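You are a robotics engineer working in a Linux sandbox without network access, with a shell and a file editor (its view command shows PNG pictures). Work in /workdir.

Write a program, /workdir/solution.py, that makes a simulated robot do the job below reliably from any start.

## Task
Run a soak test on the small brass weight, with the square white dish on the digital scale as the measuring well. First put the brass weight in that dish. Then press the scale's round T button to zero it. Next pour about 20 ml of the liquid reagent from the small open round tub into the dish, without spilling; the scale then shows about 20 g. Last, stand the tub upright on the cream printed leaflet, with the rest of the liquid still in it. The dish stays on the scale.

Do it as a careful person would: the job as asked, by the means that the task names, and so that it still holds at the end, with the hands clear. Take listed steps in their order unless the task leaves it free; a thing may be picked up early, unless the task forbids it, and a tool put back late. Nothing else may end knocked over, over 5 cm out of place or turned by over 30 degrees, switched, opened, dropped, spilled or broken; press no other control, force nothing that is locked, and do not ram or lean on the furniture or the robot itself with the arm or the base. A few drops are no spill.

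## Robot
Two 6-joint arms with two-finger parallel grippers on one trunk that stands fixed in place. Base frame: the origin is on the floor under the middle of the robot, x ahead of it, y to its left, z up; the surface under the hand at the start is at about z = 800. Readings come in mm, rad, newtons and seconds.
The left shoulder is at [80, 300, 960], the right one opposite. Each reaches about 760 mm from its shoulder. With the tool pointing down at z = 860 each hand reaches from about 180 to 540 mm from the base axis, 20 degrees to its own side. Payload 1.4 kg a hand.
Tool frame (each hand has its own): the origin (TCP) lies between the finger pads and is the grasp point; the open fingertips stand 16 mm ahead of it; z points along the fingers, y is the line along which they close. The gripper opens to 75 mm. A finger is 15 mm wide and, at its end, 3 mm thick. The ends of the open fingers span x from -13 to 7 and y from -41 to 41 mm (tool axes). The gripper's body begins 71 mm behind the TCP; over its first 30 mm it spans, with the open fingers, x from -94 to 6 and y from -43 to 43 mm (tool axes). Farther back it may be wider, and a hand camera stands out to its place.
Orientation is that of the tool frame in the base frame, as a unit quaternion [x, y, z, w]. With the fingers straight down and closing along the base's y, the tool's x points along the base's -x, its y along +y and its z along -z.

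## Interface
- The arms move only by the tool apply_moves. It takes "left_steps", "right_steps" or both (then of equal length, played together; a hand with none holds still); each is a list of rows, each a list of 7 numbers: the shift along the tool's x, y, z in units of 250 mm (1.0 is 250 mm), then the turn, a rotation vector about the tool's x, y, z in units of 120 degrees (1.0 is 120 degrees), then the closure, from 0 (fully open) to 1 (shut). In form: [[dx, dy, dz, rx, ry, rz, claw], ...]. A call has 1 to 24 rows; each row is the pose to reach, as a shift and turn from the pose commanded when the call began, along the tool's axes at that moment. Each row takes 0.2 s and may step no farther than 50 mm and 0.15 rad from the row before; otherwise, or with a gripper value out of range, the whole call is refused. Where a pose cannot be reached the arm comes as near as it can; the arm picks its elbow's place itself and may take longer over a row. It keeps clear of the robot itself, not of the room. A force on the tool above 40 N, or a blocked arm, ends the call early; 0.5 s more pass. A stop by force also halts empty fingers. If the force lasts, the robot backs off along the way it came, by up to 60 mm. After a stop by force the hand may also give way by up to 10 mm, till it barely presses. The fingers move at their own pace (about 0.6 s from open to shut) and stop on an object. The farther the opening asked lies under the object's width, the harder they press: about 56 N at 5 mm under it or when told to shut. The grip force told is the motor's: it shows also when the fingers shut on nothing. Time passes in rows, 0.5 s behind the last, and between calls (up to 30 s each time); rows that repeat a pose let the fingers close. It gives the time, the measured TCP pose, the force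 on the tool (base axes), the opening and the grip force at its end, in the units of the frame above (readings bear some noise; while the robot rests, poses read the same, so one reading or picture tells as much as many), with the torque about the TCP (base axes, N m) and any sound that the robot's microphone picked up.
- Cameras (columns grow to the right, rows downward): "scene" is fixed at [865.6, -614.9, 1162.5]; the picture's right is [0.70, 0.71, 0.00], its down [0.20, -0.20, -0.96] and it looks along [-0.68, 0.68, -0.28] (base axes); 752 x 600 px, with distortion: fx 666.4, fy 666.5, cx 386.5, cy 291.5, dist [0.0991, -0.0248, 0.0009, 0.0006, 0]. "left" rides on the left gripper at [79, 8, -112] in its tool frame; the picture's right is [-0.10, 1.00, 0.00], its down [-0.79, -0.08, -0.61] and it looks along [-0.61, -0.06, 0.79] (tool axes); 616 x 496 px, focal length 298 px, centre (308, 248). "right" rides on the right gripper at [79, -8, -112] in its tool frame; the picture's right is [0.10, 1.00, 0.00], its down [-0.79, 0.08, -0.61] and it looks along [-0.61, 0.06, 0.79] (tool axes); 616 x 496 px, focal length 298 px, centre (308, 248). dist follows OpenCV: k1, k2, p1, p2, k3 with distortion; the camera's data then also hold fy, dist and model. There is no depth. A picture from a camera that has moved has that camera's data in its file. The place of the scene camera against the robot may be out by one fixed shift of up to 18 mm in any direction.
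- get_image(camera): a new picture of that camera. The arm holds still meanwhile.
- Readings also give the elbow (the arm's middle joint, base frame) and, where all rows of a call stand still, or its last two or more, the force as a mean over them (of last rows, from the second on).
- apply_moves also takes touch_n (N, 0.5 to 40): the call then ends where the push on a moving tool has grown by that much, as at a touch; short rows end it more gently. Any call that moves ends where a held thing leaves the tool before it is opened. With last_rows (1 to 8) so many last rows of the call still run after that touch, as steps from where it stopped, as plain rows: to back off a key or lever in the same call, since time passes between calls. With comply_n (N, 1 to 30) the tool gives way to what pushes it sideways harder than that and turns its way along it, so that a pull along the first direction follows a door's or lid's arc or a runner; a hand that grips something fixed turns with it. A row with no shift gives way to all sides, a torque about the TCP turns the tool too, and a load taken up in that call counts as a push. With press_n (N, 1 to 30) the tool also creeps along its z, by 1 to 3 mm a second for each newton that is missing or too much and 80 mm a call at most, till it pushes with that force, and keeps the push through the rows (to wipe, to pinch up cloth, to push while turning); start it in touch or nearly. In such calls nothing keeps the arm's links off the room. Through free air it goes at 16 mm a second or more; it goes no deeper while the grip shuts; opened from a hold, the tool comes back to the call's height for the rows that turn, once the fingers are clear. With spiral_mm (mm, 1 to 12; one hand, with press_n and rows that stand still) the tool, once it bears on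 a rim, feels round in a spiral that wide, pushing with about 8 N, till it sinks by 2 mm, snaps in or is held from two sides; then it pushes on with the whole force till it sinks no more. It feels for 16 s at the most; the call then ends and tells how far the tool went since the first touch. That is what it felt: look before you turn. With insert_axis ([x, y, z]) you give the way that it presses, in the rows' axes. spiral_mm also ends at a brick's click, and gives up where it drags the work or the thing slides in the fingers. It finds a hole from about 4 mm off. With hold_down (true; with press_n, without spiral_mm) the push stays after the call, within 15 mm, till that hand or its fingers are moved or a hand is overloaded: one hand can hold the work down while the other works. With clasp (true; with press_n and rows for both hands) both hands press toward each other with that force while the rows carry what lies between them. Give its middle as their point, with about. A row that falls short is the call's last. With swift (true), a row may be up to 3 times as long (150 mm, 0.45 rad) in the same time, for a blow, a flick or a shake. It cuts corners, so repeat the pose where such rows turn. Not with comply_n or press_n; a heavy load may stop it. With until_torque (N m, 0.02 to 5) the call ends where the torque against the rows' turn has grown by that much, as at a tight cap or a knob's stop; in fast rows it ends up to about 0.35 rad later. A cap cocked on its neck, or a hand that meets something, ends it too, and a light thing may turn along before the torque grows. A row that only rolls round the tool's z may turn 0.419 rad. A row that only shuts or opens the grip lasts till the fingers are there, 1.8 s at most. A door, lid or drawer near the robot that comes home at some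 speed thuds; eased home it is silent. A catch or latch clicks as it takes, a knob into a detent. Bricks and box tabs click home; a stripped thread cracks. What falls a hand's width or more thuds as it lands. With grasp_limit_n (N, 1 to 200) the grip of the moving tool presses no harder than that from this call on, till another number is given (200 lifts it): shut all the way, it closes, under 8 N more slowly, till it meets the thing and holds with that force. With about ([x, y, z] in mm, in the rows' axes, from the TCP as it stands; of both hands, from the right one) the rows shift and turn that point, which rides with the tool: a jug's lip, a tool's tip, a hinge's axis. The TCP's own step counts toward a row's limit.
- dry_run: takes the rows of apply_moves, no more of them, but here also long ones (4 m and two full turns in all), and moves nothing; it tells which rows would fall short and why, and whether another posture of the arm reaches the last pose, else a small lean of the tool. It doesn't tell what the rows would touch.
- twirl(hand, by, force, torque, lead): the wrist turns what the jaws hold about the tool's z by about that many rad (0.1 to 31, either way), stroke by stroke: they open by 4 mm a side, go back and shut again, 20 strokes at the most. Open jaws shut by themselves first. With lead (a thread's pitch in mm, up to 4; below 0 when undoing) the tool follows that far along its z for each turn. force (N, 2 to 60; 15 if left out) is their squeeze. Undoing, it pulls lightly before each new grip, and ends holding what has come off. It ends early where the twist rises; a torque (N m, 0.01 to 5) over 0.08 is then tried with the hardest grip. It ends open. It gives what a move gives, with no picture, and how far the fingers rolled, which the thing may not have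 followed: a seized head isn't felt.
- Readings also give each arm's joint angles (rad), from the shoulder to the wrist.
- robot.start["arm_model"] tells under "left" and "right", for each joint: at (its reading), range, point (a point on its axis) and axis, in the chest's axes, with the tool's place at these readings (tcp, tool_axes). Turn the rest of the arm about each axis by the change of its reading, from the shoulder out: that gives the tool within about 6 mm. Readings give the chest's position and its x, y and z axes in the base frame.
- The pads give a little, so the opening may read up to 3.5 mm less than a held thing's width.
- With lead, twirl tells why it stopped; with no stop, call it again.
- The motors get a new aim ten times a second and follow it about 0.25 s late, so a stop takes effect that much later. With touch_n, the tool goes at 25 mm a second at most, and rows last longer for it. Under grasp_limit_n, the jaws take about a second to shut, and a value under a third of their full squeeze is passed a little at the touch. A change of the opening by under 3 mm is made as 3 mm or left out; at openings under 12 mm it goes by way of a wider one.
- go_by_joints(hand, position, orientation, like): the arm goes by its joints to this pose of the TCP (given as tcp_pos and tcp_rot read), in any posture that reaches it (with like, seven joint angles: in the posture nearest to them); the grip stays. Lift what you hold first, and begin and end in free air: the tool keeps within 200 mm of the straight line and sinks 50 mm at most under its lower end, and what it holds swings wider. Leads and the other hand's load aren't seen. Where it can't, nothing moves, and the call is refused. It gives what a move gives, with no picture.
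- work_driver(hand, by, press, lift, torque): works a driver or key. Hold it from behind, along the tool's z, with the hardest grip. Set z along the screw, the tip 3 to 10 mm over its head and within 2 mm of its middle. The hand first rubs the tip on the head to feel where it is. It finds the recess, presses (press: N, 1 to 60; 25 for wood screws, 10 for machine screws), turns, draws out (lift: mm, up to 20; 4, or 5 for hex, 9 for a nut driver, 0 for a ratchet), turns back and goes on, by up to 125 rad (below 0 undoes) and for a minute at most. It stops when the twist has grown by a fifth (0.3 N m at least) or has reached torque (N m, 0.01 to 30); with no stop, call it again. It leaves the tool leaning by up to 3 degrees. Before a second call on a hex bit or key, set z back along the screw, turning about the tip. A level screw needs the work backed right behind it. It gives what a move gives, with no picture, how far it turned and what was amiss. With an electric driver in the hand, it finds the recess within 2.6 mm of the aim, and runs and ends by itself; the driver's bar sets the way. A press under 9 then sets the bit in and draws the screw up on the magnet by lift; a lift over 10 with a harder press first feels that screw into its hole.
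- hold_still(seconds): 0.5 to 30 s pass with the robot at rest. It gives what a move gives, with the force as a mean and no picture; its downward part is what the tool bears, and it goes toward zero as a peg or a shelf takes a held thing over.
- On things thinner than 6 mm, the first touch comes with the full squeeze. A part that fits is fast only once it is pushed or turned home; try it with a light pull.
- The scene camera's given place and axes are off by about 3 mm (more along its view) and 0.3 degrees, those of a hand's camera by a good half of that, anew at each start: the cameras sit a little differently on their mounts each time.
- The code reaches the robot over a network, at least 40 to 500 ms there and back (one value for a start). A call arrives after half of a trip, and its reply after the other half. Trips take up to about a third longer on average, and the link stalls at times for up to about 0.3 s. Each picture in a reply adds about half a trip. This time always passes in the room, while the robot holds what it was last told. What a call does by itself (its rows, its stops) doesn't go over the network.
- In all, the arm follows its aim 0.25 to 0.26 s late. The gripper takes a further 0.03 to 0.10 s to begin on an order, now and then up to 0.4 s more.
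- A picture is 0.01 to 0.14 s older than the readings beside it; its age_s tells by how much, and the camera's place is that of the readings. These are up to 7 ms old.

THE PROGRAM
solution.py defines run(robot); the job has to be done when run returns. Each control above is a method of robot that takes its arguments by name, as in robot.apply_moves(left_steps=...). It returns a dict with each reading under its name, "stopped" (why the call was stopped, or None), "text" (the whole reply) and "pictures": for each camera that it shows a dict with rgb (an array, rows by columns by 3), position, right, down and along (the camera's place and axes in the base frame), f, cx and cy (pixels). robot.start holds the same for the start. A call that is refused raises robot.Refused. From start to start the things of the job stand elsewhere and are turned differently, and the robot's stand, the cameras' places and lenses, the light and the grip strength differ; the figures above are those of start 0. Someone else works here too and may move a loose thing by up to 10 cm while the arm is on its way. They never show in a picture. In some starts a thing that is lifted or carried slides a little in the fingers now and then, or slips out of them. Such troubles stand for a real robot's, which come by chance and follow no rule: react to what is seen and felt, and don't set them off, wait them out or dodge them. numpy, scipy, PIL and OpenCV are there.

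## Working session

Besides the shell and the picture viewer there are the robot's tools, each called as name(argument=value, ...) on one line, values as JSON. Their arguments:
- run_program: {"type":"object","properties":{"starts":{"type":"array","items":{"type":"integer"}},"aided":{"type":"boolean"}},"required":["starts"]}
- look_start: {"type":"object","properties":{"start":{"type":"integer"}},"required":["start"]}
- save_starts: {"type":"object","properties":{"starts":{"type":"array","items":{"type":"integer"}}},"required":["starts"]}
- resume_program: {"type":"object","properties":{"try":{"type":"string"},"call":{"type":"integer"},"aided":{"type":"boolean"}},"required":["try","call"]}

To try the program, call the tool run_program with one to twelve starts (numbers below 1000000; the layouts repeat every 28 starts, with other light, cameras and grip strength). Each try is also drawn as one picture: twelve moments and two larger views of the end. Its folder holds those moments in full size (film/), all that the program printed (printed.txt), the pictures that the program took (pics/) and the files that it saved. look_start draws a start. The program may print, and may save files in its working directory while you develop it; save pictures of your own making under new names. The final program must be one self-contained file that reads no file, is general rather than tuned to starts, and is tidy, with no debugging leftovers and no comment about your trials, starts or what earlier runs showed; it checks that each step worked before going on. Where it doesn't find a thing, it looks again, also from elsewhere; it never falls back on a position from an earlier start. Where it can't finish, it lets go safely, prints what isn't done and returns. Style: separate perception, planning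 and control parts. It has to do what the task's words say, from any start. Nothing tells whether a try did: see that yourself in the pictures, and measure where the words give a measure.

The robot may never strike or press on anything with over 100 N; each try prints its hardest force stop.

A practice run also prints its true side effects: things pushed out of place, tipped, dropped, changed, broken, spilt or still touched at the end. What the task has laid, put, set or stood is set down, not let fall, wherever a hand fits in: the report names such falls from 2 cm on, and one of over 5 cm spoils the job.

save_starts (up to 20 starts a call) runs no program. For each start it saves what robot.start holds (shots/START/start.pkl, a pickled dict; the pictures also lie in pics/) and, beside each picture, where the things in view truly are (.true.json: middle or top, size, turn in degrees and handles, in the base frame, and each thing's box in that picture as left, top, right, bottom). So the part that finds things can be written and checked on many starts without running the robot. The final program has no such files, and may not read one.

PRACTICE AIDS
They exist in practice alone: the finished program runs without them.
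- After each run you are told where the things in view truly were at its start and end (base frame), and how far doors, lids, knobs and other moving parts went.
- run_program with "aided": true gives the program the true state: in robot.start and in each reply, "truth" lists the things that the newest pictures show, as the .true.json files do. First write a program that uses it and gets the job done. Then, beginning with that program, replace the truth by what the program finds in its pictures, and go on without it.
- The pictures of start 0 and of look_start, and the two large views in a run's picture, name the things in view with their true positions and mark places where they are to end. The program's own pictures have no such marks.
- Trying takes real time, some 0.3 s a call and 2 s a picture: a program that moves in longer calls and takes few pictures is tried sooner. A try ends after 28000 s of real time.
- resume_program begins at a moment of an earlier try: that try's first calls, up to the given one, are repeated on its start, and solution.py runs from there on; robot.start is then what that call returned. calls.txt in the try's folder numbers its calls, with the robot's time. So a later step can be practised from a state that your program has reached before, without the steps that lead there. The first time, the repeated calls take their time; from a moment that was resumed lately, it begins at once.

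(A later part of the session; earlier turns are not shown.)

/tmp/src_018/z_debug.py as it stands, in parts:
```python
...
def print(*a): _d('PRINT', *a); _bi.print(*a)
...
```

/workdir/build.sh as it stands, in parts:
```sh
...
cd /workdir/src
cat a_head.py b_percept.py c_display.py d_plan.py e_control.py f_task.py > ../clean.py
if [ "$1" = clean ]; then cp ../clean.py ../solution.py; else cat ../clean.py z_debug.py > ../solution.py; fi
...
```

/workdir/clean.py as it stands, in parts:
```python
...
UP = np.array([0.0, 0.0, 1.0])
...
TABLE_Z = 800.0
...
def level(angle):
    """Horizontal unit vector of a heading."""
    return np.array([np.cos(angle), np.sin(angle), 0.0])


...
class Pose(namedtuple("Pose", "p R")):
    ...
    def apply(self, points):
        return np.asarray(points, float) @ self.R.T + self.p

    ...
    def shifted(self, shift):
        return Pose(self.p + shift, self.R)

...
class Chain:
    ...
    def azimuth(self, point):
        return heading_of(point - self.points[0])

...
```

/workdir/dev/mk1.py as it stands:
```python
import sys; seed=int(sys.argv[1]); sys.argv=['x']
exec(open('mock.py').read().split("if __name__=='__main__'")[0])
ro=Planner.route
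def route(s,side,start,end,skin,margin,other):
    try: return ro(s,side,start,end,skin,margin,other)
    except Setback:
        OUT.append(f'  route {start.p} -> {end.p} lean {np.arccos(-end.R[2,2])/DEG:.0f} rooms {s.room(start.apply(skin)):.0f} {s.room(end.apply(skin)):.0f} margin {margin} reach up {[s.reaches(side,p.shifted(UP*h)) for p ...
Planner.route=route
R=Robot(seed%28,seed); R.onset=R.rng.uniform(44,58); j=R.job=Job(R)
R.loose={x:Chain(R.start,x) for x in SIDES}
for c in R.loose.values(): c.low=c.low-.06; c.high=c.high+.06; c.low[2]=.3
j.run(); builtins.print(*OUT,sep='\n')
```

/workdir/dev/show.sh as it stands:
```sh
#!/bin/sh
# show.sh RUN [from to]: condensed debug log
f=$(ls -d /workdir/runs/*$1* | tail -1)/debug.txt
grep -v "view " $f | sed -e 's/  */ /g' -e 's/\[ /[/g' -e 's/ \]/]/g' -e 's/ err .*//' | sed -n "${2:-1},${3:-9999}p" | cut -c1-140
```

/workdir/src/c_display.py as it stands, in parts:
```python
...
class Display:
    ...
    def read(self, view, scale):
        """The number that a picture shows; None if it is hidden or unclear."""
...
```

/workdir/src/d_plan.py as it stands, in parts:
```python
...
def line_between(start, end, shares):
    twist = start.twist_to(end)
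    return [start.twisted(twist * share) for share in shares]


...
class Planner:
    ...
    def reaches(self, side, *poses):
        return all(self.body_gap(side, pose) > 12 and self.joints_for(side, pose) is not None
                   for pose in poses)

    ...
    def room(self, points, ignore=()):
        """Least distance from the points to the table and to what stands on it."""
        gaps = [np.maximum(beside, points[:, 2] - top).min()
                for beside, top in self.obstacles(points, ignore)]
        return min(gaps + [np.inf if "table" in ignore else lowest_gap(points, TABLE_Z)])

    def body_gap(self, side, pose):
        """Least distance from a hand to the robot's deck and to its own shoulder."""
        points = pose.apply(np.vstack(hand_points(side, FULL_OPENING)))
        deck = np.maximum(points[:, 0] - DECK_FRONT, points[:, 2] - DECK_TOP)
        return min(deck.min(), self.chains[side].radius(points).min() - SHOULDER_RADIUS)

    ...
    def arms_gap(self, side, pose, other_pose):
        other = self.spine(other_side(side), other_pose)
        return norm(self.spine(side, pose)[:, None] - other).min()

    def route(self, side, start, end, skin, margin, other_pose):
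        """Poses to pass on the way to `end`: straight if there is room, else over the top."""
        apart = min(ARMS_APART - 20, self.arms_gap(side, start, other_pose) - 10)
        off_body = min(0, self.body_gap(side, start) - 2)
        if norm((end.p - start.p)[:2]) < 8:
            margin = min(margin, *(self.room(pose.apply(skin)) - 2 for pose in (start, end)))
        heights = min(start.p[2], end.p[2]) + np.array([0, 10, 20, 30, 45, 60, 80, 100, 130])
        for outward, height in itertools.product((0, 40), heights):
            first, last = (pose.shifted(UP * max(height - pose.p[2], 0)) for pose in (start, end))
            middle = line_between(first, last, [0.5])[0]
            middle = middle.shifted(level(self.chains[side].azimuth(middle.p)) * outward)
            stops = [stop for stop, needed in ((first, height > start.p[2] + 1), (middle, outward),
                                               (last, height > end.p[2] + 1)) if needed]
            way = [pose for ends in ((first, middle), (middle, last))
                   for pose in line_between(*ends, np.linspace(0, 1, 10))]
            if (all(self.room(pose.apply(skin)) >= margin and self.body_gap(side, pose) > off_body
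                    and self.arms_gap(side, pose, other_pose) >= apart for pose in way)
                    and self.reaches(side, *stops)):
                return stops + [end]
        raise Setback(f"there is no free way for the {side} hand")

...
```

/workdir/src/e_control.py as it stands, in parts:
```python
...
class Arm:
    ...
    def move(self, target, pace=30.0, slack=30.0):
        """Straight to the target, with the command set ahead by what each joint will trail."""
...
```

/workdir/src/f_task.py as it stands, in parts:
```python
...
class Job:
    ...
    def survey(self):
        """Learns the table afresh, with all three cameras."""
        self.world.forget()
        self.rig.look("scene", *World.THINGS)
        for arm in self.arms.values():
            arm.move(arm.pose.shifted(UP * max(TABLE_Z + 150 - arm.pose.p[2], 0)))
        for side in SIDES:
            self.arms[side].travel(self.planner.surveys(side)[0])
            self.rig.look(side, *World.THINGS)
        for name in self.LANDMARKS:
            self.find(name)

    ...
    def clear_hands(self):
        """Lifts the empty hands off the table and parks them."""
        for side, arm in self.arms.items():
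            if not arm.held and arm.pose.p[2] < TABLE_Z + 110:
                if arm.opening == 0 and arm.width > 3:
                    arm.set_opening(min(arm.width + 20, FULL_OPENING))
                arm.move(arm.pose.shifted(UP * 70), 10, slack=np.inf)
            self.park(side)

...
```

```bash
cd /workdir && cp -r src /tmp/src_019 && python3 - <<'EOF'
def sub(path, old, new):
    s=open('src/'+path).read(); assert s.count(old)==1,(path,old,s.count(old))
    open('src/'+path,'w').write(s.replace(old,new))
d='d_plan.py'
sub(d,'''    def route(self, side, start, end, skin, margin, other_pose):
''','''    def raised(self, side, pose, height):
        """A pose lifted to at least this height, and drawn toward the arm if its reach needs that."""
        rise = max(height - pose.p[2], 0)
        inward = -level(self.chains[side].azimuth(pose.p))
        poses = [pose.shifted((UP + inward * slant) * rise) for slant in (0, 0.25, 0.5, 0.75)]
        return next((pose for pose in poses if self.reaches(side, pose)), poses[0])

    def route(self, side, start, end, skin, margin, other_pose):
''')
sub(d,'''"""A pose lifted to at least this height, and drawn toward the arm if its reach needs that."""''',
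      '''"""A pose lifted to at least this height, and drawn inward if the reach needs that."""''')
sub(d,'''        off_body = min(0, self.body_gap(side, start) - 2)
''','''        off_body = min(0, self.body_gap(side, start) - 2)
        leaving = min(margin, self.room(start.apply(skin)) - 2)
''')
sub(d,'''            margin = min(margin, *(self.room(pose.apply(skin)) - 2 for pose in (start, end)))
''','''            margin = min(leaving, self.room(end.apply(skin)) - 2)
''')
sub(d,'''            first, last = (pose.shifted(UP * max(height - pose.p[2], 0)) for pose in (start, end))
''','''            first = self.raised(side, start, height)
            last = end.shifted(UP * max(height - end.p[2], 0))
''')
sub(d,'''            way = [pose for ends in ((first, middle), (middle, last))
                   for pose in line_between(*ends, np.linspace(0, 1, 10))]
            if (all(self.room(pose.apply(skin)) >= margin and self.body_gap(side, pose) > off_body
                    and self.arms_gap(side, pose, other_pose) >= apart for pose in way)
                    and self.reaches(side, *stops)):
''','''            climb = line_between(start, first, np.linspace(0, 1, 5))
            way = [pose for ends in ((first, middle), (middle, last))
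                   for pose in line_between(*ends, np.linspace(0, 1, 10))]
            if (all(self.room(pose.apply(skin)) >= margin and self.body_gap(side, pose) > off_body
                    and self.arms_gap(side, pose, other_pose) >= apart for pose in way)
                    and all(self.room(pose.apply(skin)) >= leaving for pose in climb)
                    and self.reaches(side, *stops)):
''')
f='f_task.py'
sub(f,'''        for arm in self.arms.values():
            arm.move(arm.pose.shifted(UP * max(TABLE_Z + 150 - arm.pose.p[2], 0)))
''','''        for side, arm in self.arms.items():
            arm.move(self.planner.raised(side, arm.pose, TABLE_Z + 150))
''')
sub(f,'''                arm.move(arm.pose.shifted(UP * 70), 10, slack=np.inf)
''','''                arm.move(self.planner.raised(side, arm.pose, arm.pose.p[2] + 70), 10, slack=np.inf)
''')
EOF
./build.sh && awk 'length>100 {print FILENAME":"FNR": "$0}' src/[a-f]*.py; cd dev && python3 mk1.py 141; (timeout 520 python3 mock.py 400 432 > /tmp/m1.txt 2>&1 & timeout 520 python3 mock.py 432 464 > /tmp/m2.txt 2>&1; wait); cat /tmp/m1.txt /tmp/m2.txt | cut -c1-170 | head -60
```

```text
Done; the scale shows 20 g.
```

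```bash
cd /workdir/runs && python3 - <<'EOF'
import glob,re,numpy as np
for r in sorted(glob.glob('01[789]*')):
    t=open(r+'/debug.txt').read()
    H=np.array([[float(x) for x in m.split()] for m in re.findall(r'hold \[([^\]]*)\]',t)])
    sh=[float(x) for x in re.findall(r'hold .* ([\d.]+)\n',t)]
    T=[(float(a),int(b)) for a,b in re.findall(r'TILT ([\d.]+) (\d+)',t)]
    on=next(a for a,b in T if b>0)
    rd=np.array([[float(a),float(b)] for a,b in re.findall(r'read \d+ ([\d.]+) ([\d.-]+)',t)])
    print(r[4:],'hold range',np.ptp(H,axis=0).round(0),'z %.0f'%H[-1,2],'minshare %.2f'%min(sh),'onset %.0f end %.0f'%(on,T[-1][0]),'read min %.2f %.2f'%tuple(rd.min(0)),'sound' if 'SOUND' in t else '', len(re.findall('STOP',t)) or '')
EOF
grep -h "SOUND\|   TEXT" 01[789]*/debug.txt | grep -v "TEXT chest" | cut -c1-120 | sort | uniq -c | sort -rn | head
```

```text
start201 hold range [1. 1. 1.] z 28 minshare 0.95 onset 51 end 57 read min 0.97 0.64  
start204 hold range [1. 1. 2.] z 28 minshare 0.97 onset 51 end 56 read min 0.83 0.52  
start205 hold range [1. 1. 1.] z 30 minshare 0.96 onset 51 end 56 read min 0.96 0.72  
start208 hold range [1. 1. 1.] z 30 minshare 0.95 onset 51 end 53 read min 0.97 0.77  
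start209 hold range [1. 1. 1.] z 30 minshare 0.93 onset 51 end 56 read min 0.94 0.47  
start210 hold range [1. 1. 2.] z 29 minshare 0.93 onset 51 end 56 read min 0.96 0.51  
start211 hold range [1. 2. 1.] z 29 minshare 0.93 onset 48 end 53 read min 0.96 0.71  
start212 hold range [1. 2. 1.] z 30 minshare 0.95 onset 51 end 56 read min 0.96 0.68  
start213 hold range [1. 1. 5.] z 28 minshare 0.97 onset 51 end 57 read min 0.95 0.66  
start214 hold range [1. 1. 1.] z 31 minshare 0.95 onset 51 end 56 read min 0.95 0.62  
start215 hold range [1. 1. 1.] z 31 minshare 0.96 onset 51 end 56 read min 0.96 0.60  
start216 hold range [1. 2. 1.] z 30 minshare 0.96 onset 48 end 53 read min 0.95 0.72  
start217 hold range [1. 1. 1.] z 33 minshare 0.97 onset 51 end 56 read min 0.93 0.67  
start218 hold range [1. 2. 1.] z 30 minshare 0.91 onset 48 end 52 read min 0.96 0.76  
start219 hold range [1. 1. 1.] z 32 minshare 0.96 onset 51 end 56 read min 0.97 0.69  
start220 hold range [1. 1. 1.] z 30 minshare 0.97 onset 51 end 57 read min 0.96 0.72  
start221 hold range [1. 1. 1.] z 31 minshare 0.97 onset 51 end 56 read min 0.96 0.63  
start222 hold range [1. 1. 3.] z 28 minshare 0.97 onset 51 end 56 read min 0.93 0.68  
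start223 hold range [1. 1. 1.] z 30 minshare 0.94 onset 51 end 55 read min 0.88 0.56  
start224 hold range [1. 1. 1.] z 29 minshare 0.99 onset 48 end 53 read min 0.97 0.70  
start225 hold range [1. 1. 1.] z 33 minshare 0.97 onset 48 end 52 read min 0.96 0.68  
start226 hold range [1. 2. 1.] z 29 minshare 0.94 onset 51 end 56 read min 0.96 0.63  
start227 hold range [1. 1. 1.] z 31 minshare 0.96 onset 51 end 56 read min 0.94 0.68  
start228 hold range [1. 1. 1.] z 29 minshare 0.97 onset 51 end 56 read min 0.96 0.73  
start229 hold range [1. 1. 1.] z 31 minshare 0.97 onset 51 end 57 read min 0.96 0.65  
start230 hold range [1. 1. 4.] z 26 minshare 0.99 onset 48 end 52 read min 0.87 0.44  
start231 hold range [1. 1. 1.] z 29 minshare 0.94 onset 51 end 56 read min 0.96 0.71  
start232 hold range [1. 1. 8.] z 24 minshare 0.96 onset 51 end 56 read min 0.95 0.57  
start233 hold range [1. 2. 1.] z 30 minshare 0.97 onset 51 end 56 read min 0.97 0.69  
start234 hold range [2. 1. 1.] z 32 minshare 0.92 onset 54 end 58 read min 0.09 0.00  
start235 hold range [1. 1. 1.] z 29 minshare 0.97 onset 51 end 56 read min 0.96 0.72  
      1    TEXT right hand out of reach, approached as far as the arm can: row 7 (row 7: joint 4 at its end (1 is at the shoulde
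      1    TEXT right hand out of reach, approached as far as the arm can: row 3 (row 3: joint 4 at its end (1 is at the shoulde
```

run_program(starts=[118,132,236,237,238,239,240,241])

```text
start 118: the program ran to its end; ended at 264 s after 181 calls; force stops 0; side effects: none; picture: runs/020_start118/film.png
truly, at the start (base frame, mm): brass ballast weight middle [525.0, -421.0, 807.0], turned 127.0 degrees; parts dish middle [570.0, -150.0, 829.0], turned 0.0 degrees; kitchen scale tare button middle [605.0, -236.0, 819.0], slid to -0.0 (shut 0.0, open 2.0); ballast tub middle [503.0, 98.0, 829.0], turned -113.0 degrees; instruction leaflet middle [690.0, 90.0, 800.0], its own corners [[578.0, 154.0, 800.0], [593.0, 4.0, 800.0], [802.0, 26.0, 800.0], [787.0, 176.0, 800.0]], 100% lying open; pod power switch middle [657.0, -456.0, 843.0], slid to 0.0 (shut 0.0, open 6.0); pod motor middle [664.0, -464.0, 823.0], turned 0.0 degrees; toothed track middle [660.0, -465.0, 802.0], slid to -0.0 (shut -130.0, open 140.0)
truly, at the end (base frame, mm): brass ballast weight middle [559.0, -152.0, 829.0], turned 158.0 degrees; parts dish middle [570.0, -150.0, 829.0], turned 0.0 degrees; kitchen scale tare button middle [605.0, -236.0, 819.0], slid to -0.0 (shut 0.0, open 2.0); ballast tub middle [695.0, 89.0, 829.0], turned -107.0 degrees; instruction leaflet middle [691.0, 90.0, 800.0], its own corners [[579.0, 153.0, 800.0], [595.0, 4.0, 800.0], [804.0, 27.0, 800.0], [787.0, 176.0, 800.0]], 100% lying open; kitchen scale middle [550.0, -150.0, 809.0], turned 0.0 degrees; pod power switch middle [657.0, -456.0, 843.0], slid to 0.0 (shut 0.0, open 6.0); pod motor middle [664.0, -464.0, 823.0], turned 0.0 degrees
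truly, parts that move: kitchen scale tare button slides from 0 (shut) to 2 (open) mm: -0 at the start, -0 to 2 on the way, -0 at the end; pod power switch slides from 0 (shut) to 6 (open) mm: 0 at the start, 0 to 0 on the way, 0 at the end; toothed track slides from -130 (shut) to 140 (open) mm: -0 at the start, -0 to -0 on the way, -0 at the end; tail left key slides from 0 (shut) to 2 (open) mm: -0 at the start, -0 to -0 on the way, -0 at the end; tail right key slides from 0 (shut) to 2 (open) mm: -0 at the start, -0 to -0 on the way, -0 at the end; rocker arm turns from 0 (shut) to 35 (open) degrees: -0 at the start, -0 to -0 on the way, -0 at the end; battery lid turns from 0 (shut) to 105 (open) degrees: -0 at the start, -0 to -0 on the way, -0 at the end; battery lid catch slides from 0 (shut) to 7 (open) mm: 0 at the start, 0 to 0 on the way, 0 at the end
Trying to put the weight in the dish: the weight is not where it was.
Done; the scale shows 21 g.

start 132: the program ran to its end; ended at 283 s after 185 calls; force stops 0; side effects: none; picture: runs/020_start132/film.png
truly, at the start (base frame, mm): brass ballast weight middle [464.0, -419.0, 807.0], turned 175.0 degrees; parts dish middle [470.0, -200.0, 829.0], turned 0.0 degrees; kitchen scale tare button middle [505.0, -286.0, 819.0], slid to -0.0 (shut 0.0, open 2.0); ballast tub middle [278.0, -117.0, 829.0], turned 136.0 degrees; instruction leaflet middle [590.0, 40.0, 800.0], its own corners [[478.0, 104.0, 800.0], [493.0, -46.0, 800.0], [702.0, -24.0, 800.0], [687.0, 126.0, 800.0]], 100% lying open; charger plug middle [510.0, -781.0, 805.0], turned 0.0 degrees; pod motor middle [564.0, -514.0, 823.0], turned 0.0 degrees; toothed track middle [560.0, -515.0, 802.0], slid to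 -0.0 (shut -130.0, open 140.0); sponge middle [690.0, 510.0, 876.0]; sticky tab middle [777.0, 172.0, 801.0], turned 8.0 degrees; release card middle [780.0, 150.0, 800.0], turned 8.0 degrees; sticky tab middle [783.0, 128.0, 801.0], turned 8.0 degrees
truly, at the end (base frame, mm): brass ballast weight middle [455.0, -203.0, 829.0], turned -155.0 degrees; parts dish middle [470.0, -200.0, 829.0], turned 0.0 degrees; kitchen scale tare button middle [505.0, -286.0, 819.0], slid to -0.0 (shut 0.0, open 2.0); ballast tub middle [596.0, 39.0, 829.0], turned -176.0 degrees; instruction leaflet middle [591.0, 39.0, 800.0], its own corners [[480.0, 103.0, 800.0], [494.0, -46.0, 800.0], [703.0, -25.0, 800.0], [688.0, 124.0, 800.0]], 100% lying open; kitchen scale middle [450.0, -200.0, 809.0], turned 0.0 degrees; pod motor middle [564.0, -514.0, 823.0], turned 0.0 degrees; toothed track middle [560.0, -515.0, 802.0], slid to -0.0 (shut -130.0, open 140.0)
truly, parts that move: kitchen scale tare button slides from 0 (shut) to 2 (open) mm: -0 at the start, -0 to 2 on the way, -0 at the end; toothed track slides from -130 (shut) to 140 (open) mm: -0 at the start, -0 to -0 on the way, -0 at the end; pod power switch slides from 0 (shut) to 6 (open) mm: 0 at the start, 0 to 0 on the way, 0 at the end; tail left key slides from 0 (shut) to 2 (open) mm: -0 at the start, -0 to -0 on the way, -0 at the end; tail right key slides from 0 (shut) to 2 (open) mm: -0 at the start, -0 to -0 on the way, -0 at the end; battery lid turns from 0 (shut) to 105 (open) degrees: -0 at the start, -0 to -0 on the way, -0 at the end; rocker arm turns from 0 (shut) to 35 (open) degrees: -0 at the start, -0 to -0 on the way, -0 at the end; climb key slides from 0 (shut) to 2 (open) mm: -0 at the start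, -0 to -0 on the way, -0 at the end
Done; the scale shows 22 g.

start 236: the program ran to its end; ended at 219 s after 171 calls; force stops 0; side effects: none; picture: runs/020_start236/film.png
truly, at the start (base frame, mm): brass ballast weight middle [446.0, -239.0, 807.0], turned 90.0 degrees; parts dish middle [570.0, -150.0, 829.0], turned 0.0 degrees; kitchen scale tare button middle [605.0, -236.0, 819.0], slid to -0.0 (shut 0.0, open 2.0); ballast tub middle [522.0, 23.0, 829.0], turned -78.0 degrees; instruction leaflet middle [690.0, 90.0, 800.0], its own corners [[578.0, 154.0, 800.0], [593.0, 4.0, 800.0], [802.0, 26.0, 800.0], [787.0, 176.0, 800.0]], 100% lying open; kitchen scale middle [550.0, -150.0, 809.0], turned 0.0 degrees; toothed track middle [660.0, -465.0, 802.0], slid to -0.0 (shut -130.0, open 140.0)
truly, at the end (base frame, mm): brass ballast weight middle [561.0, -149.0, 829.0], turned 97.0 degrees; parts dish middle [570.0, -150.0, 829.0], turned 0.0 degrees; kitchen scale tare button middle [605.0, -236.0, 819.0], slid to -0.0 (shut 0.0, open 2.0); ballast tub middle [698.0, 89.0, 829.0], turned -73.0 degrees; instruction leaflet middle [691.0, 90.0, 800.0], its own corners [[579.0, 153.0, 800.0], [595.0, 4.0, 800.0], [804.0, 26.0, 800.0], [788.0, 175.0, 800.0]], 100% lying open; kitchen scale middle [550.0, -150.0, 809.0], turned 0.0 degrees; pod motor middle [664.0, -464.0, 823.0], turned 0.0 degrees
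truly, parts that move: kitchen scale tare button slides from 0 (shut) to 2 (open) mm: -0 at the start, -0 to 2 on the way, -0 at the end; toothed track slides from -130 (shut) to 140 (open) mm: -0 at the start, -0 to -0 on the way, -0 at the end; tail left key slides from 0 (shut) to 2 (open) mm: -0 at the start, -0 to -0 on the way, -0 at the end; pod power switch slides from 0 (shut) to 6 (open) mm: 0 at the start, 0 to 0 on the way, 0 at the end; battery lid turns from 0 (shut) to 105 (open) degrees: -0 at the start, -0 to -0 on the way, -0 at the end; tail right key slides from 0 (shut) to 2 (open) mm: -0 at the start, -0 to -0 on the way, -0 at the end; channel switch slides from 0 (shut) to 8 (open) mm: 8 at the start, 8 to 8 on the way, 8 at the end; remote power switch slides from 0 (shut) to 8 (open) mm: 0 at the start, 0 to 0 on the way, 0 at the end
Done; the scale shows 21 g.

start 237: the program ran to its end; ended at 329 s after 325 calls; force stops 0; side effects: none; picture: runs/020_start237/film.png
truly, at the start (base frame, mm): brass ballast weight middle [431.0, -353.0, 807.0], turned 165.0 degrees; parts dish middle [470.0, -200.0, 829.0], turned 0.0 degrees; kitchen scale tare button middle [505.0, -286.0, 819.0], slid to -0.0 (shut 0.0, open 2.0); ballast tub middle [279.0, -94.0, 829.0], turned -89.0 degrees; instruction leaflet middle [590.0, 40.0, 800.0], its own corners [[478.0, 104.0, 800.0], [493.0, -46.0, 800.0], [702.0, -24.0, 800.0], [687.0, 126.0, 800.0]], 100% lying open; kitchen scale middle [450.0, -200.0, 809.0], turned 0.0 degrees; pod power switch middle [557.0, -506.0, 843.0], slid to 0.0 (shut 0.0, open 6.0); pod motor middle [564.0, -514.0, 823.0], turned 0.0 degrees; toothed track middle [560.0, -515.0, 802.0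], slid to -0.0 (shut -130.0, open 140.0); tail lead middle [684.0, -496.0, 804.0]; sponge middle [690.0, 510.0, 876.0]; sticky tab middle [777.0, 172.0, 801.0], turned 8.0 degrees; release card middle [780.0, 150.0, 800.0], turned 8.0 degrees; sticky tab middle [783.0, 128.0, 801.0], turned 8.0 degrees; yellow tail fin middle [830.0, -240.0, 803.0], turned 0.0 degrees
truly, at the end (base frame, mm): brass ballast weight middle [462.0, -204.0, 829.0], turned 146.0 degrees; parts dish middle [470.0, -200.0, 829.0], turned 0.0 degrees; kitchen scale tare button middle [505.0, -286.0, 819.0], slid to -0.0 (shut 0.0, open 2.0); ballast tub middle [594.0, 38.0, 829.0], turned -43.0 degrees; instruction leaflet middle [591.0, 39.0, 800.0], its own corners [[479.0, 103.0, 800.0], [495.0, -46.0, 800.0], [703.0, -24.0, 800.0], [688.0, 125.0, 800.0]], 100% lying open; kitchen scale middle [450.0, -200.0, 809.0], turned 0.0 degrees; pod motor middle [564.0, -514.0, 823.0], turned 0.0 degrees; toothed track middle [560.0, -515.0, 802.0], slid to -0.0 (shut -130.0, open 140.0)
truly, parts that move: kitchen scale tare button slides from 0 (shut) to 2 (open) mm: -0 at the start, -0 to 2 on the way, -0 at the end; pod power switch slides from 0 (shut) to 6 (open) mm: 0 at the start, 0 to 0 on the way, 0 at the end; toothed track slides from -130 (shut) to 140 (open) mm: -0 at the start, -0 to -0 on the way, -0 at the end; tail left key slides from 0 (shut) to 2 (open) mm: -0 at the start, -0 to -0 on the way, -0 at the end; tail right key slides from 0 (shut) to 2 (open) mm: -0 at the start, -0 to -0 on the way, -0 at the end; battery lid turns from 0 (shut) to 105 (open) degrees: -0 at the start, -0 to -0 on the way, -0 at the end; climb key slides from 0 (shut) to 2 (open) mm: -0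 at the start, -0 to -0 on the way, -0 at the end; dive key slides from 0 (shut) to 2 (open) mm: -0 at the start, -0 to -0 on the way, -0 at the end
Done; the scale shows 20 g.

start 238: the program ran to its end; ended at 255 s after 179 calls; force stops 0; side effects: none; picture: runs/020_start238/film.png
truly, at the start (base frame, mm): brass ballast weight middle [406.0, -399.0, 807.0], turned 112.0 degrees; parts dish middle [520.0, -150.0, 829.0], turned 0.0 degrees; kitchen scale tare button middle [555.0, -236.0, 819.0], slid to -0.0 (shut 0.0, open 2.0); ballast tub middle [342.0, 89.0, 829.0], turned 136.0 degrees; instruction leaflet middle [640.0, 90.0, 800.0], its own corners [[528.0, 154.0, 800.0], [543.0, 4.0, 800.0], [752.0, 26.0, 800.0], [737.0, 176.0, 800.0]], 100% lying open; toothed track middle [610.0, -465.0, 802.0], slid to -0.0 (shut -130.0, open 140.0); sponge middle [740.0, 560.0, 876.0]; sticky tab middle [827.0, 222.0, 801.0], turned 8.0 degrees
truly, at the end (base frame, mm): brass ballast weight middle [505.0, -147.0, 829.0], turned 143.0 degrees; parts dish middle [518.0, -145.0, 829.0], turned 0.0 degrees; kitchen scale tare button middle [555.0, -236.0, 819.0], slid to -0.0 (shut 0.0, open 2.0); ballast tub middle [648.0, 90.0, 829.0], turned 168.0 degrees; instruction leaflet middle [642.0, 90.0, 800.0], its own corners [[529.0, 153.0, 800.0], [545.0, 4.0, 800.0], [754.0, 27.0, 800.0], [738.0, 176.0, 800.0]], 100% lying open; kitchen scale middle [500.0, -150.0, 809.0], turned 0.0 degrees; pod motor middle [614.0, -464.0, 823.0], turned 0.0 degrees; toothed track middle [610.0, -465.0, 802.0], slid to -0.0 (shut -130.0, open 140.0)
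truly, parts that move: kitchen scale tare button slides from 0 (shut) to 2 (open) mm: -0 at the start, -0 to 2 on the way, -0 at the end; toothed track slides from -130 (shut) to 140 (open) mm: -0 at the start, -0 to -0 on the way, -0 at the end; tail left key slides from 0 (shut) to 2 (open) mm: -0 at the start, -0 to -0 on the way, -0 at the end; tail right key slides from 0 (shut) to 2 (open) mm: -0 at the start, -0 to -0 on the way, -0 at the end; rocker arm turns from 0 (shut) to 35 (open) degrees: -0 at the start, -0 to -0 on the way, -0 at the end; battery lid turns from 0 (shut) to 105 (open) degrees: -0 at the start, -0 to -0 on the way, -0 at the end; channel switch slides from 0 (shut) to 8 (open) mm: 8 at the start, 8 to 8 on the way, 8 at the end; remote power switch slides from 0 (shut) to 8 (open) mm: 0 at the start, 0 to 0 on the way, 0 at the end
Done; the scale shows 20 g.

start 239: the program ran to its end; ended at 230 s after 161 calls; force stops 0; side effects: none; picture: runs/020_start239/film.png
truly, at the start (base frame, mm): brass ballast weight middle [475.0, -461.0, 807.0], turned -13.0 degrees; parts dish middle [520.0, -200.0, 829.0], turned 0.0 degrees; kitchen scale tare button middle [555.0, -286.0, 819.0], slid to -0.0 (shut 0.0, open 2.0); ballast tub middle [424.0, 125.0, 829.0], turned -84.0 degrees; instruction leaflet middle [640.0, 40.0, 800.0], its own corners [[528.0, 104.0, 800.0], [543.0, -46.0, 800.0], [752.0, -24.0, 800.0], [737.0, 126.0, 800.0]], 100% lying open; kitchen scale middle [500.0, -200.0, 809.0], turned 0.0 degrees; pod power switch middle [607.0, -506.0, 843.0], slid to 0.0 (shut 0.0, open 6.0); pod motor middle [614.0, -514.0, 823.0], turned 0.0 degrees; toothed track middle [610.0, -515.0, 802.0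], slid to -0.0 (shut -130.0, open 140.0); tail lead middle [734.0, -496.0, 804.0]; sponge middle [740.0, 510.0, 876.0]
truly, at the end (base frame, mm): brass ballast weight middle [508.0, -202.0, 829.0], turned 22.0 degrees; parts dish middle [520.0, -200.0, 829.0], turned 0.0 degrees; kitchen scale tare button middle [555.0, -286.0, 819.0], slid to -0.0 (shut 0.0, open 2.0); ballast tub middle [644.0, 38.0, 829.0], turned -81.0 degrees; instruction leaflet middle [643.0, 39.0, 800.0], its own corners [[530.0, 102.0, 800.0], [547.0, -47.0, 800.0], [755.0, -24.0, 800.0], [739.0, 125.0, 800.0]], 100% lying open; kitchen scale middle [500.0, -200.0, 809.0], turned 0.0 degrees; pod power switch middle [607.0, -506.0, 843.0], slid to 0.0 (shut 0.0, open 6.0); pod motor middle [614.0, -514.0, 823.0], turned 0.0 degrees; toothed track middle [610.0, -515.0, 802.0], slid to -0.0 (shut -130.0, open 140.0)
truly, parts that move: kitchen scale tare button slides from 0 (shut) to 2 (open) mm: -0 at the start, -0 to 2 on the way, -0 at the end; pod power switch slides from 0 (shut) to 6 (open) mm: 0 at the start, 0 to 0 on the way, 0 at the end; toothed track slides from -130 (shut) to 140 (open) mm: -0 at the start, -0 to -0 on the way, -0 at the end; tail left key slides from 0 (shut) to 2 (open) mm: -0 at the start, -0 to -0 on the way, -0 at the end; tail right key slides from 0 (shut) to 2 (open) mm: -0 at the start, -0 to -0 on the way, -0 at the end; rocker arm turns from 0 (shut) to 35 (open) degrees: -0 at the start, -0 to -0 on the way, -0 at the end; battery lid turns from 0 (shut) to 105 (open) degrees: -0 at the start, -0 to -0 on the way, -0 at the end; battery lid catch slides from 0 (shut) to 7 (open) mm: 0 at the start, 0 to 0 on the way, 0 at the end
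Done; the scale shows 21 g.

start 240: the program ran to its end; ended at 270 s after 178 calls; force stops 0; side effects: none; picture: runs/020_start240/film.png
truly, at the start (base frame, mm): brass ballast weight middle [359.0, -381.0, 807.0], turned 11.0 degrees; parts dish middle [520.0, -150.0, 829.0], turned 0.0 degrees; kitchen scale tare button middle [555.0, -236.0, 819.0], slid to -0.0 (shut 0.0, open 2.0); ballast tub middle [470.0, 30.0, 829.0], turned 174.0 degrees; instruction leaflet middle [640.0, 90.0, 800.0], its own corners [[528.0, 154.0, 800.0], [543.0, 4.0, 800.0], [752.0, 26.0, 800.0], [737.0, 176.0, 800.0]], 100% lying open; kitchen scale middle [500.0, -150.0, 809.0], turned 0.0 degrees; toothed track middle [610.0, -465.0, 802.0], slid to -0.0 (shut -130.0, open 140.0); tail lead middle [734.0, -446.0, 804.0]; sponge middle [740.0, 560.0, 876.0]; sticky tab middle [827.0, 222.0, 801.0], turned 8.0 degrees
truly, at the end (base frame, mm): brass ballast weight middle [509.0, -153.0, 829.0], turned 46.0 degrees; parts dish middle [520.0, -150.0, 829.0], turned 0.0 degrees; kitchen scale tare button middle [555.0, -236.0, 819.0], slid to -0.0 (shut 0.0, open 2.0); ballast tub middle [645.0, 88.0, 829.0], turned -172.0 degrees; instruction leaflet middle [642.0, 89.0, 800.0], its own corners [[529.0, 152.0, 800.0], [546.0, 3.0, 800.0], [755.0, 26.0, 800.0], [738.0, 176.0, 800.0]], 100% lying open; kitchen scale middle [500.0, -150.0, 809.0], turned 0.0 degrees; pod motor middle [614.0, -464.0, 823.0], turned 0.0 degrees; toothed track middle [610.0, -465.0, 802.0], slid to -0.0 (shut -130.0, open 140.0)
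truly, parts that move: kitchen scale tare button slides from 0 (shut) to 2 (open) mm: -0 at the start, -0 to 2 on the way, -0 at the end; toothed track slides from -130 (shut) to 140 (open) mm: -0 at the start, -0 to -0 on the way, -0 at the end; tail left key slides from 0 (shut) to 2 (open) mm: -0 at the start, -0 to -0 on the way, -0 at the end; tail right key slides from 0 (shut) to 2 (open) mm: -0 at the start, -0 to -0 on the way, -0 at the end; battery lid turns from 0 (shut) to 105 (open) degrees: -0 at the start, -0 to -0 on the way, -0 at the end; climb key slides from 0 (shut) to 2 (open) mm: -0 at the start, -0 to -0 on the way, -0 at the end; dive key slides from 0 (shut) to 2 (open) mm: -0 at the start, -0 to -0 on the way, -0 at the end; pod power switch slides from 0 (shut) to 6 (open) mm: 0 at the start, 0 to 0 on the way, 0 at the end
Done; the scale shows 20 g.

start 241: the program ran to its end; ended at 326 s after 202 calls; force stops 0; side effects: none; picture: runs/020_start241/film.png
truly, at the start (base frame, mm): brass ballast weight middle [330.0, -399.0, 807.0], turned -51.0 degrees; parts dish middle [570.0, -200.0, 829.0], turned 0.0 degrees; kitchen scale tare button middle [605.0, -286.0, 819.0], slid to -0.0 (shut 0.0, open 2.0); ballast tub middle [504.0, -25.0, 829.0], turned -91.0 degrees; instruction leaflet middle [690.0, 40.0, 800.0], its own corners [[578.0, 104.0, 800.0], [593.0, -46.0, 800.0], [802.0, -24.0, 800.0], [787.0, 126.0, 800.0]], 100% lying open; kitchen scale middle [550.0, -200.0, 809.0], turned 0.0 degrees; pod power switch middle [657.0, -506.0, 843.0], slid to 0.0 (shut 0.0, open 6.0); pod motor middle [664.0, -514.0, 823.0], turned 0.0 degrees; toothed track middle [660.0, -515.0, 802.0], slid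 to -0.0 (shut -130.0, open 140.0); tail lead middle [784.0, -496.0, 804.0]; sponge middle [790.0, 510.0, 876.0]
truly, at the end (base frame, mm): brass ballast weight middle [564.0, -201.0, 829.0], turned -20.0 degrees; parts dish middle [569.0, -200.0, 829.0], turned 0.0 degrees; kitchen scale tare button middle [605.0, -286.0, 819.0], slid to -0.0 (shut 0.0, open 2.0); ballast tub middle [687.0, 42.0, 829.0], turned -78.0 degrees; instruction leaflet middle [691.0, 40.0, 800.0], its own corners [[578.0, 103.0, 800.0], [595.0, -46.0, 800.0], [803.0, -23.0, 800.0], [787.0, 126.0, 800.0]], 100% lying open; kitchen scale middle [550.0, -200.0, 809.0], turned 0.0 degrees
truly, parts that move: kitchen scale tare button slides from 0 (shut) to 2 (open) mm: -0 at the start, -0 to 2 on the way, -0 at the end; pod power switch slides from 0 (shut) to 6 (open) mm: 0 at the start, 0 to 0 on the way, 0 at the end; toothed track slides from -130 (shut) to 140 (open) mm: -0 at the start, -0 to -0 on the way, -0 at the end; tail left key slides from 0 (shut) to 2 (open) mm: -0 at the start, -0 to -0 on the way, -0 at the end; tail right key slides from 0 (shut) to 2 (open) mm: -0 at the start, -0 to -0 on the way, -0 at the end; channel switch slides from 0 (shut) to 8 (open) mm: 8 at the start, 8 to 8 on the way, 8 at the end; remote power switch slides from 0 (shut) to 8 (open) mm: 0 at the start, 0 to 0 on the way, 0 at the end; climb key slides from 0 (shut) to 2 (open) mm: -0 at the start, -0 to -0 on the way, -0 at the end
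Trying to stand the tub on the leaflet: there is no free way for the right hand.
Trying to stand the tub on the leaflet: there is no free way for the right hand.
Done; the scale shows 20 g.
```

```bash
cd /workdir && dev/show.sh 020_start241 | grep -v "TEXT chest\| read \|saw scene scale\|TILT" | awk '/pour \(/{f=1} f' | awk '!(/ hold /&&p) {print} {p=/ hold /}' | cut -c1-125 | grep -v "saw [a-z]* \(scale\|dish\)" | head -90
```

```text
 pour (array([562.8, -211. , 865.]), 14.999999999999998, 62.0)
98.0 move right [506. -208.5 994.9] left [3.2 2.3 2.2] [0.1 -0.9 0.2] w 0.0 q3 1.14 F [-5.5, -2.0, -2.6]
 saw right leaflet 1.00/1.00 [689.9 34.3]
 saw right tub 0.96/1.00 [503.4 -29.4]
101.4 move right [485.9 -30.7 929.4] left [1.2 -1.6 -1.] [-0.1 -0.2 0.1] w 0.0 q3 1.05 F [-5.3, -4.2, -1.4]
 saw right leaflet 1.00/0.61 [689.7 34.3]
 saw right tub 0.98/1.00 [503.1 -29.4]
 pour (array([562.4, -211. , 865.]), 14.999999999999998, 62.0)
110.7 move right [440.8 -67.4 878.4] left [1. 0.4 1.3] [-0.1 0.3 -0.3] w 75.0 q3 2.33 F [2.2, 2.6, -0.5]
 saw right leaflet 1.00/0.51 [689.4 34.3]
 saw right tub 0.96/1.00 [503.2 -29.3]
112.5 move right [440.9 -67.4 878.4] left [2.1 1.7 1.7] [0.3 -0.3 0.2] w 75.0 q3 2.32 F [-1.0, 0.1, -1.9]
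113.7 move right [440.9 -67.4 878.4] left [1. 0.8 1.5] [0. -0.2 0.1] w 75.0 q3 2.32 F [-3.4, -1.0, 2.0]
116.0 move right [465.4 -52.4 858.4] left [-1.2 -0.1 -2.6] [-0.1 -0.1 0.] w 75.0 q3 2.21 F [-4.1, -2.2, 0.6]
 saw right leaflet 1.00/0.50 [689.7 34.5]
 saw right tub 0.96/1.00 [503.2 -29.2]
118.1 move right [465.4 -52.3 858.4] left [-1. 0.3 0.6] [-0.2 0.2 0.] w 75.0 q3 2.22 F [-0.3, -0.3, 2.9]
120.8 move right [500.4 -31. 829.7] left [0.2 0.3 -1.3] [-0.1 0.1 0.2] w 75.0 q3 2.05 F [-5.0, -2.4, 2.3]
 saw right leaflet 1.00/0.42 [689.7 34.7]
 saw right tub 0.99/0.91 [503.2 -29.1]
122.6 move right [500.3 -30.9 829.7] left [-0.7 0.8 0.1] [0.3 0.1 -0.] w 75.0 q3 2.05 F [-3.5, -2.8, 2.1]
 grip 62.8 21.7
128.9 move right [501.1 -31.5 865.7] left [5.9 3.8 13.2] [1.3 -2.1 0.1] w 62.8 q3 2.02 F [-0.2, -0.2, -5.1]
 hold [-2.6 0.4 29.6] [-0.4 0.9 0.2] 0.99
 pour (array([562.6, -210.8, 865.]), 14.999999999999998, 62.0)
131.7 move right [495.2 -35.4 897.5] left [-0.8 -0.6 0.1] [-0. 0. -0.] w 62.8 q3 1.95 F [0.2, -0.2, -4.2]
137.3 move right [520.5 -248.4 897.6] left [1.8 -2.9 6.2] [0. -0.9 -0.4] w 62.8 q3 2.19 F [3.8, 0.3, -2.0]
 hold [-2.4 0. 29.1] [-0.4 0.9 0.2] 1.00
 pour (array([569.1, -208.5, 865.]), 14.999999999999998, 62.0)
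141.2 move right [527.4 -246.5 897.1] left [-0.4 0.1 -2.9] [-0.2 0.4 -0.] w 62.8 q3 2.17 F [-1.2, 1.6, -3.2]
 hold [-2.6 0.2 29.2] [-0.4 1.1 0.2] 0.99
144.1 move right [534.5 -249.4 900.8] left [-0.2 -0.2 -6.1] [-0.4 1.2 0.] w 62.8 q3 2.08 F [-4.7, -2.0, -1.9]
 hold [-2.6 0.2 29.2] [-0.4 1.1 0.2] 1.00
149.0 move right [542.2 -251.5 903.8] left [-1. 0.3 -0.3] [-0.1 -0. -0.] w 62.8 q3 1.97 F [-3.5, -1.7, -1.7]
 hold [-2.6 0.5 29.2] [-0.3 1.2 0.2] 1.00
153.8 move right [550.4 -252.8 903.] left [0.2 -0.2 -1.1] [-0.1 -0.1 0.] w 62.8 q3 1.90 F [-5.1, -1.1, -1.5]
 hold [-2.8 0.1 29.3] [-0.3 1.1 0.2] 0.99
158.0 move right [553.5 -253. 901.8] left [0.4 -0.6 0.6] [0.1 -0.1 -0.2] w 62.8 q3 1.89 F [-0.6, -0.4, -1.4]
 hold [-2.4 0.2 29.3] [-0.4 0.9 0.2] 1.00
162.1 move right [556.7 -253.2 900.5] left [0.4 -0. -0.6] [-0.1 -0. -0.1] w 62.8 q3 1.87 F [-6.3, -1.0, -0.1]
 hold [-2.7 0.4 29.2] [-0.3 1. 0.2] 1.00
166.2 move right [559.9 -253.1 899.1] left [-0.4 0.4 -0.] [0.5 -0. 0.1] w 62.8 q3 1.84 F [-6.3, -2.7, -1.0]
 hold [-2.7 0.2 29.4] [-0.3 1. 0.2] 1.00
170.2 move right [563.1 -253. 897.6] left [-0.6 0. 1.5] [-0.1 -0.2 -0.1] w 62.8 q3 1.83 F [-4.8, -2.2, -1.0]
 hold [-2.6 0.3 29.3] [-0.2 1. 0.2] 1.00
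174.3 move right [565.3 -252.8 896.6] left [-0.1 -0.1 -1.6] [-0. 0.3 0.] w 62.8 q3 1.82 F [-4.5, -1.9, -0.4]
 hold [-2.7 0.7 29.3] [-0.3 1.1 0.2] 1.00
178.3 move right [565.3 -252.7 896.7] left [-0.2 -1.2 0.7] [-0.1 0.1 0.2] w 62.8 q3 1.81 F [-4.5, -2.3, -1.1]
 hold [-2.7 0.7 29.2] [-0.2 1.1 0.2] 0.99
182.3 move right [565.3 -252.5 896.7] left [-1. 1. 0.3] [-0. 0.1 0.1] w 62.8 q3 1.80 F [0.5, -0.9, -1.7]
 hold [-2.5 0.5 29.2] [-0.3 1.2 0.2] 1.00
186.3 move right [565.3 -252.2 896.7] left [0.6 0.9 0.1] [-0.1 -0.2 -0.3] w 62.8 q3 1.80 F [-7.9, -3.1, -0.4]
 hold [-2.4 0.6 29.1] [-0.3 1.2 0.2] 0.97
190.4 move right [565.3 -251.8 896.5] left [0.3 0.2 1.3] [0.1 -0.3 0.1] w 62.8 q3 1.78 F [-5.6, -3.3, -1.3]
 hold [-2.8 0.8 28.9] [-0.3 1.1 0.2] 0.99
236.2 move right [563.7 -252.9 897.3] left [-0.1 0.6 3.2] [1. -0.4 -0.2] w 62.7 q3 1.83 F [5.6, 0.9, -2.6]
238.8 move right [542.8 -251.6 904.] left [1.8 1. -0.6] [0.1 -0.2 0.2] w 62.7 q3 1.98 F [4.6, 0.8, -1.2]
241.0 move right [527.4 -246.5 897.1] left [-0.4 1. 0.] [0.6 0.1 0.] w 62.7 q3 2.16 F [3.1, 1.8, -1.6]
 hold [-2.7 0.2 29.2] [-0.4 1.4 0.2] 0.99
PRINT Trying to stand the tub on the leaflet: there is no free way for the right hand.
 hold [-2.6 0.2 29.2] [-0.4 1.4 0.2] 0.99
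PRINT Trying to stand the tub on the leaflet: there is no free way for the right hand.
248.3 move right [527.6 -247.4 904.2] left [0.4 0.3 1.1] [-0.3 0.2 0.1] w 62.7 q3 2.16 F [0.5, 0.3, -4.7]
253.9 move right [500.8 -30.4 904.2] left [-0.9 -0. -4.5] [-0.2 0.3 0.2] w 62.7 q3 1.92 F [-3.0, -4.0, -1.0]
256.3 move right [500.8 -30.4 859.2] left [0.3 0.7 0.] [-0.1 -0.1 -0.] w 62.7 q3 2.00 F [-0.1, -1.3, 1.1]
260.1 move right [500.5 -31. 819.3] left [-5.6 -4.3 -9.9] [-1. 1.7 -0.1] w 62.7 q3 2.02 F [-0.6, -1.4, 2.7]
 lower [29.9] left -0.1 [2.0, 0.9, -2.2]
265.7 move right [446.2 -63.5 874.8] left [-1.6 -1.5 -5.8] [-0.2 0.4 0.1] w 74.8 q3 2.28 F [3.1, 1.1, -1.6]
268.5 move right [447.8 -62.1 950.6] left [-0. 0.9 1.9] [-0. -0.3 -0.] w 74.8 q3 2.14 F [0.4, -0.4, -4.9]
272.2 move right [306.3 -343.5 1050.] left [1.5 -1.6 0.2] [-0.4 0.1 0.1] w 74.8 q3 1.64 F [-2.3, 1.5, -3.1]
276.8 move left [476.5 -11.3 925.] left [-1.8 0.9 -9.] [0.7 0.9 -0.2] w 75.0 q3 1.20 F [-4.2, 4.1, -1.4]
 saw left leaflet 1.00/0.93 [691. 33.2]
 saw left tub 0.99/1.00 [510.1 -29.1]
281.2 move left [451.1 14. 878.4] left [-1. 0.7 4.1] [-0.3 -0.7 -0.2] w 75.0 q3 2.06 F [3.5, -2.7, -0.7]
 saw left leaflet 0.97/0.97 [690.8 33.3]
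 saw left tub 0.99/1.00 [510.1 -28.7]
283.1 move left [451.2 14.4 878.4] left [1. 1. -0.2] [-0. 0.2 0.3] w 75.0 q3 2.08 F [2.7, -3.0, -0.3]
285.4 move left [474.3 -2.6 858.4] left [0.1 -0.1 -3.2] [0.3 0.3 -0.1] w 75.0 q3 1.97 F [-4.0, 2.2, 1.0]
 saw left leaflet 0.99/0.95 [691.2 33.4]
 saw left tub 0.97/1.00 [510.1 -28.6]
288.6 move left [507.4 -26.6 829.7] left [-2. 0.2 -2.] [0.3 0.3 -0.1] w 75.0 q3 1.77 F [-4.4, 2.7, 1.6]
 saw left leaflet 0.94/0.62 [691.3 33.5]
 saw left tub 1.00/0.91 [510. -28.6]
290.7 move left [507.3 -26.6 829.7] left [0.6 -1.1 1.5] [-0.1 -0.2 -0.] w 75.0 q3 1.77 F [3.1, -1.6, 1.3]
 grip 62.8 21.9
297.1 move left [506.4 -25.3 863.1] left [4.2 -2.9 13.] [-1.1 -1.7 0.1] w 62.8 q3 1.75 F [0.4, -0.2, -3.7]
 hold [-3.9 0.9 27.2] [-0.1 1.3 0.] 1.00
299.4 move left [502.2 -22.5 860.] left [-0. -0.5 -0.3] [0. 0. -0.] w 62.8 q3 1.74 F [-1.1, 0.2, -4.3]
305.0 move left [678.8 39.8 872.2] left [-0.6 0.9 -6.6] [0.2 0.6 0.2] w 62.8 q3 0.75 F [-8.2, 4.3, -0.8]
 saw left leaflet 1.00/0.63 [691.8 33.8]
```

```bash
cd /workdir && dev/show.sh 020_start238 | grep -v "TEXT chest" | awk '/ grip /{f=1} f' | head -24
```

```text
 grip 9.4 30.9
42.8 move right [403. -401.4 840.3] left [0.1 0.4 2.5] [-0. -0.2 -0.] w 9.4 q3 1.96 F [0.0, 1.1, -2.7]
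44.0 move right [402.9 -401.8 847.8] left [-0.4 -1. -0.5] [-0.1 0.1 -0.1] w 9.4 q3 1.93 F [-2.6, -0.3, -3.1]
49.0 move right [507.9 -156.3 877.6] left [-0.4 3.4 -2.7] [-0.1 0.3 0.6] w 9.4 q3 1.22 F [-6.6, -2.3, -2.2]
 saw right scale 1.00/0.73 [499.8 -152.4]
 saw right dish 0.89/0.80 [519.7 -152.4]
50.7 move right [507.7 -156.3 877.6] left [-1.3 -1. -1.8] [0.1 0.1 -0.1] w 9.4 q3 1.19 F [0.1, 0.0, -0.3]
52.8 move right [507.7 -156.3 849.6] left [1.9 -1.1 1.2] [0.1 0.1 -0.3] w 9.4 q3 1.30 F [6.2, 1.2, 1.2]
55.2 move right [505.7 -155.2 829.3] left [-0.7 -0.1 -9.3] [-0.2 0.2 -0.] w 9.4 q3 1.32 F [2.5, -0.5, 6.7]
 lower [9.1] left -0.7 [0.1, 0.6, 3.4]
59.8 move right [495.4 -158.7 882.4] left [-1.1 -0.8 5.1] [0.1 -0.6 0.] w 23.5 q3 1.28 F [0.9, -0.4, -0.8]
61.1 move right [492.8 -150.5 929.4] left [0.2 1. -1.8] [-0.2 -0. 0.3] w 23.5 q3 1.36 F [3.9, 1.0, -0.6]
 saw right scale 0.98/0.65 [499.9 -152.4]
 saw right dish 0.96/1.00 [517.5 -147.2]
 saw right leaflet 1.00/0.73 [641.1 86.1]
 saw right weight 1.00/1.00 [506.5 -148.8]
65.2 move right [439.1 -164.5 994.9] left [-0.4 1.6 0.8] [-0.1 0.1 0.1] w 0.0 q3 1.44 F [3.6, 1.1, 1.3]
 saw right scale 0.98/0.79 [499.9 -152.6]
 saw right dish 1.00/1.00 [517.6 -147.4]
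 saw right leaflet 1.00/0.87 [641. 86.]
68.4 move right [553.3 -239. 882.2] left [0.3 -1.9 -1.2] [-0.2 0.5 -0.1] w 0.0 q3 0.99 F [-7.2, -1.0, -1.4]
 saw right scale 0.99/0.50 [499.9 -152.7]
 saw right dish 0.91/0.82 [517.7 -147.5]
70.3 move right [553.3 -239.1 851.2] left [0.2 -2. -0.9] [0. -0.6 -0.2] w 0.0 q3 1.04 F [0.3, -0.5, 0.6]
```

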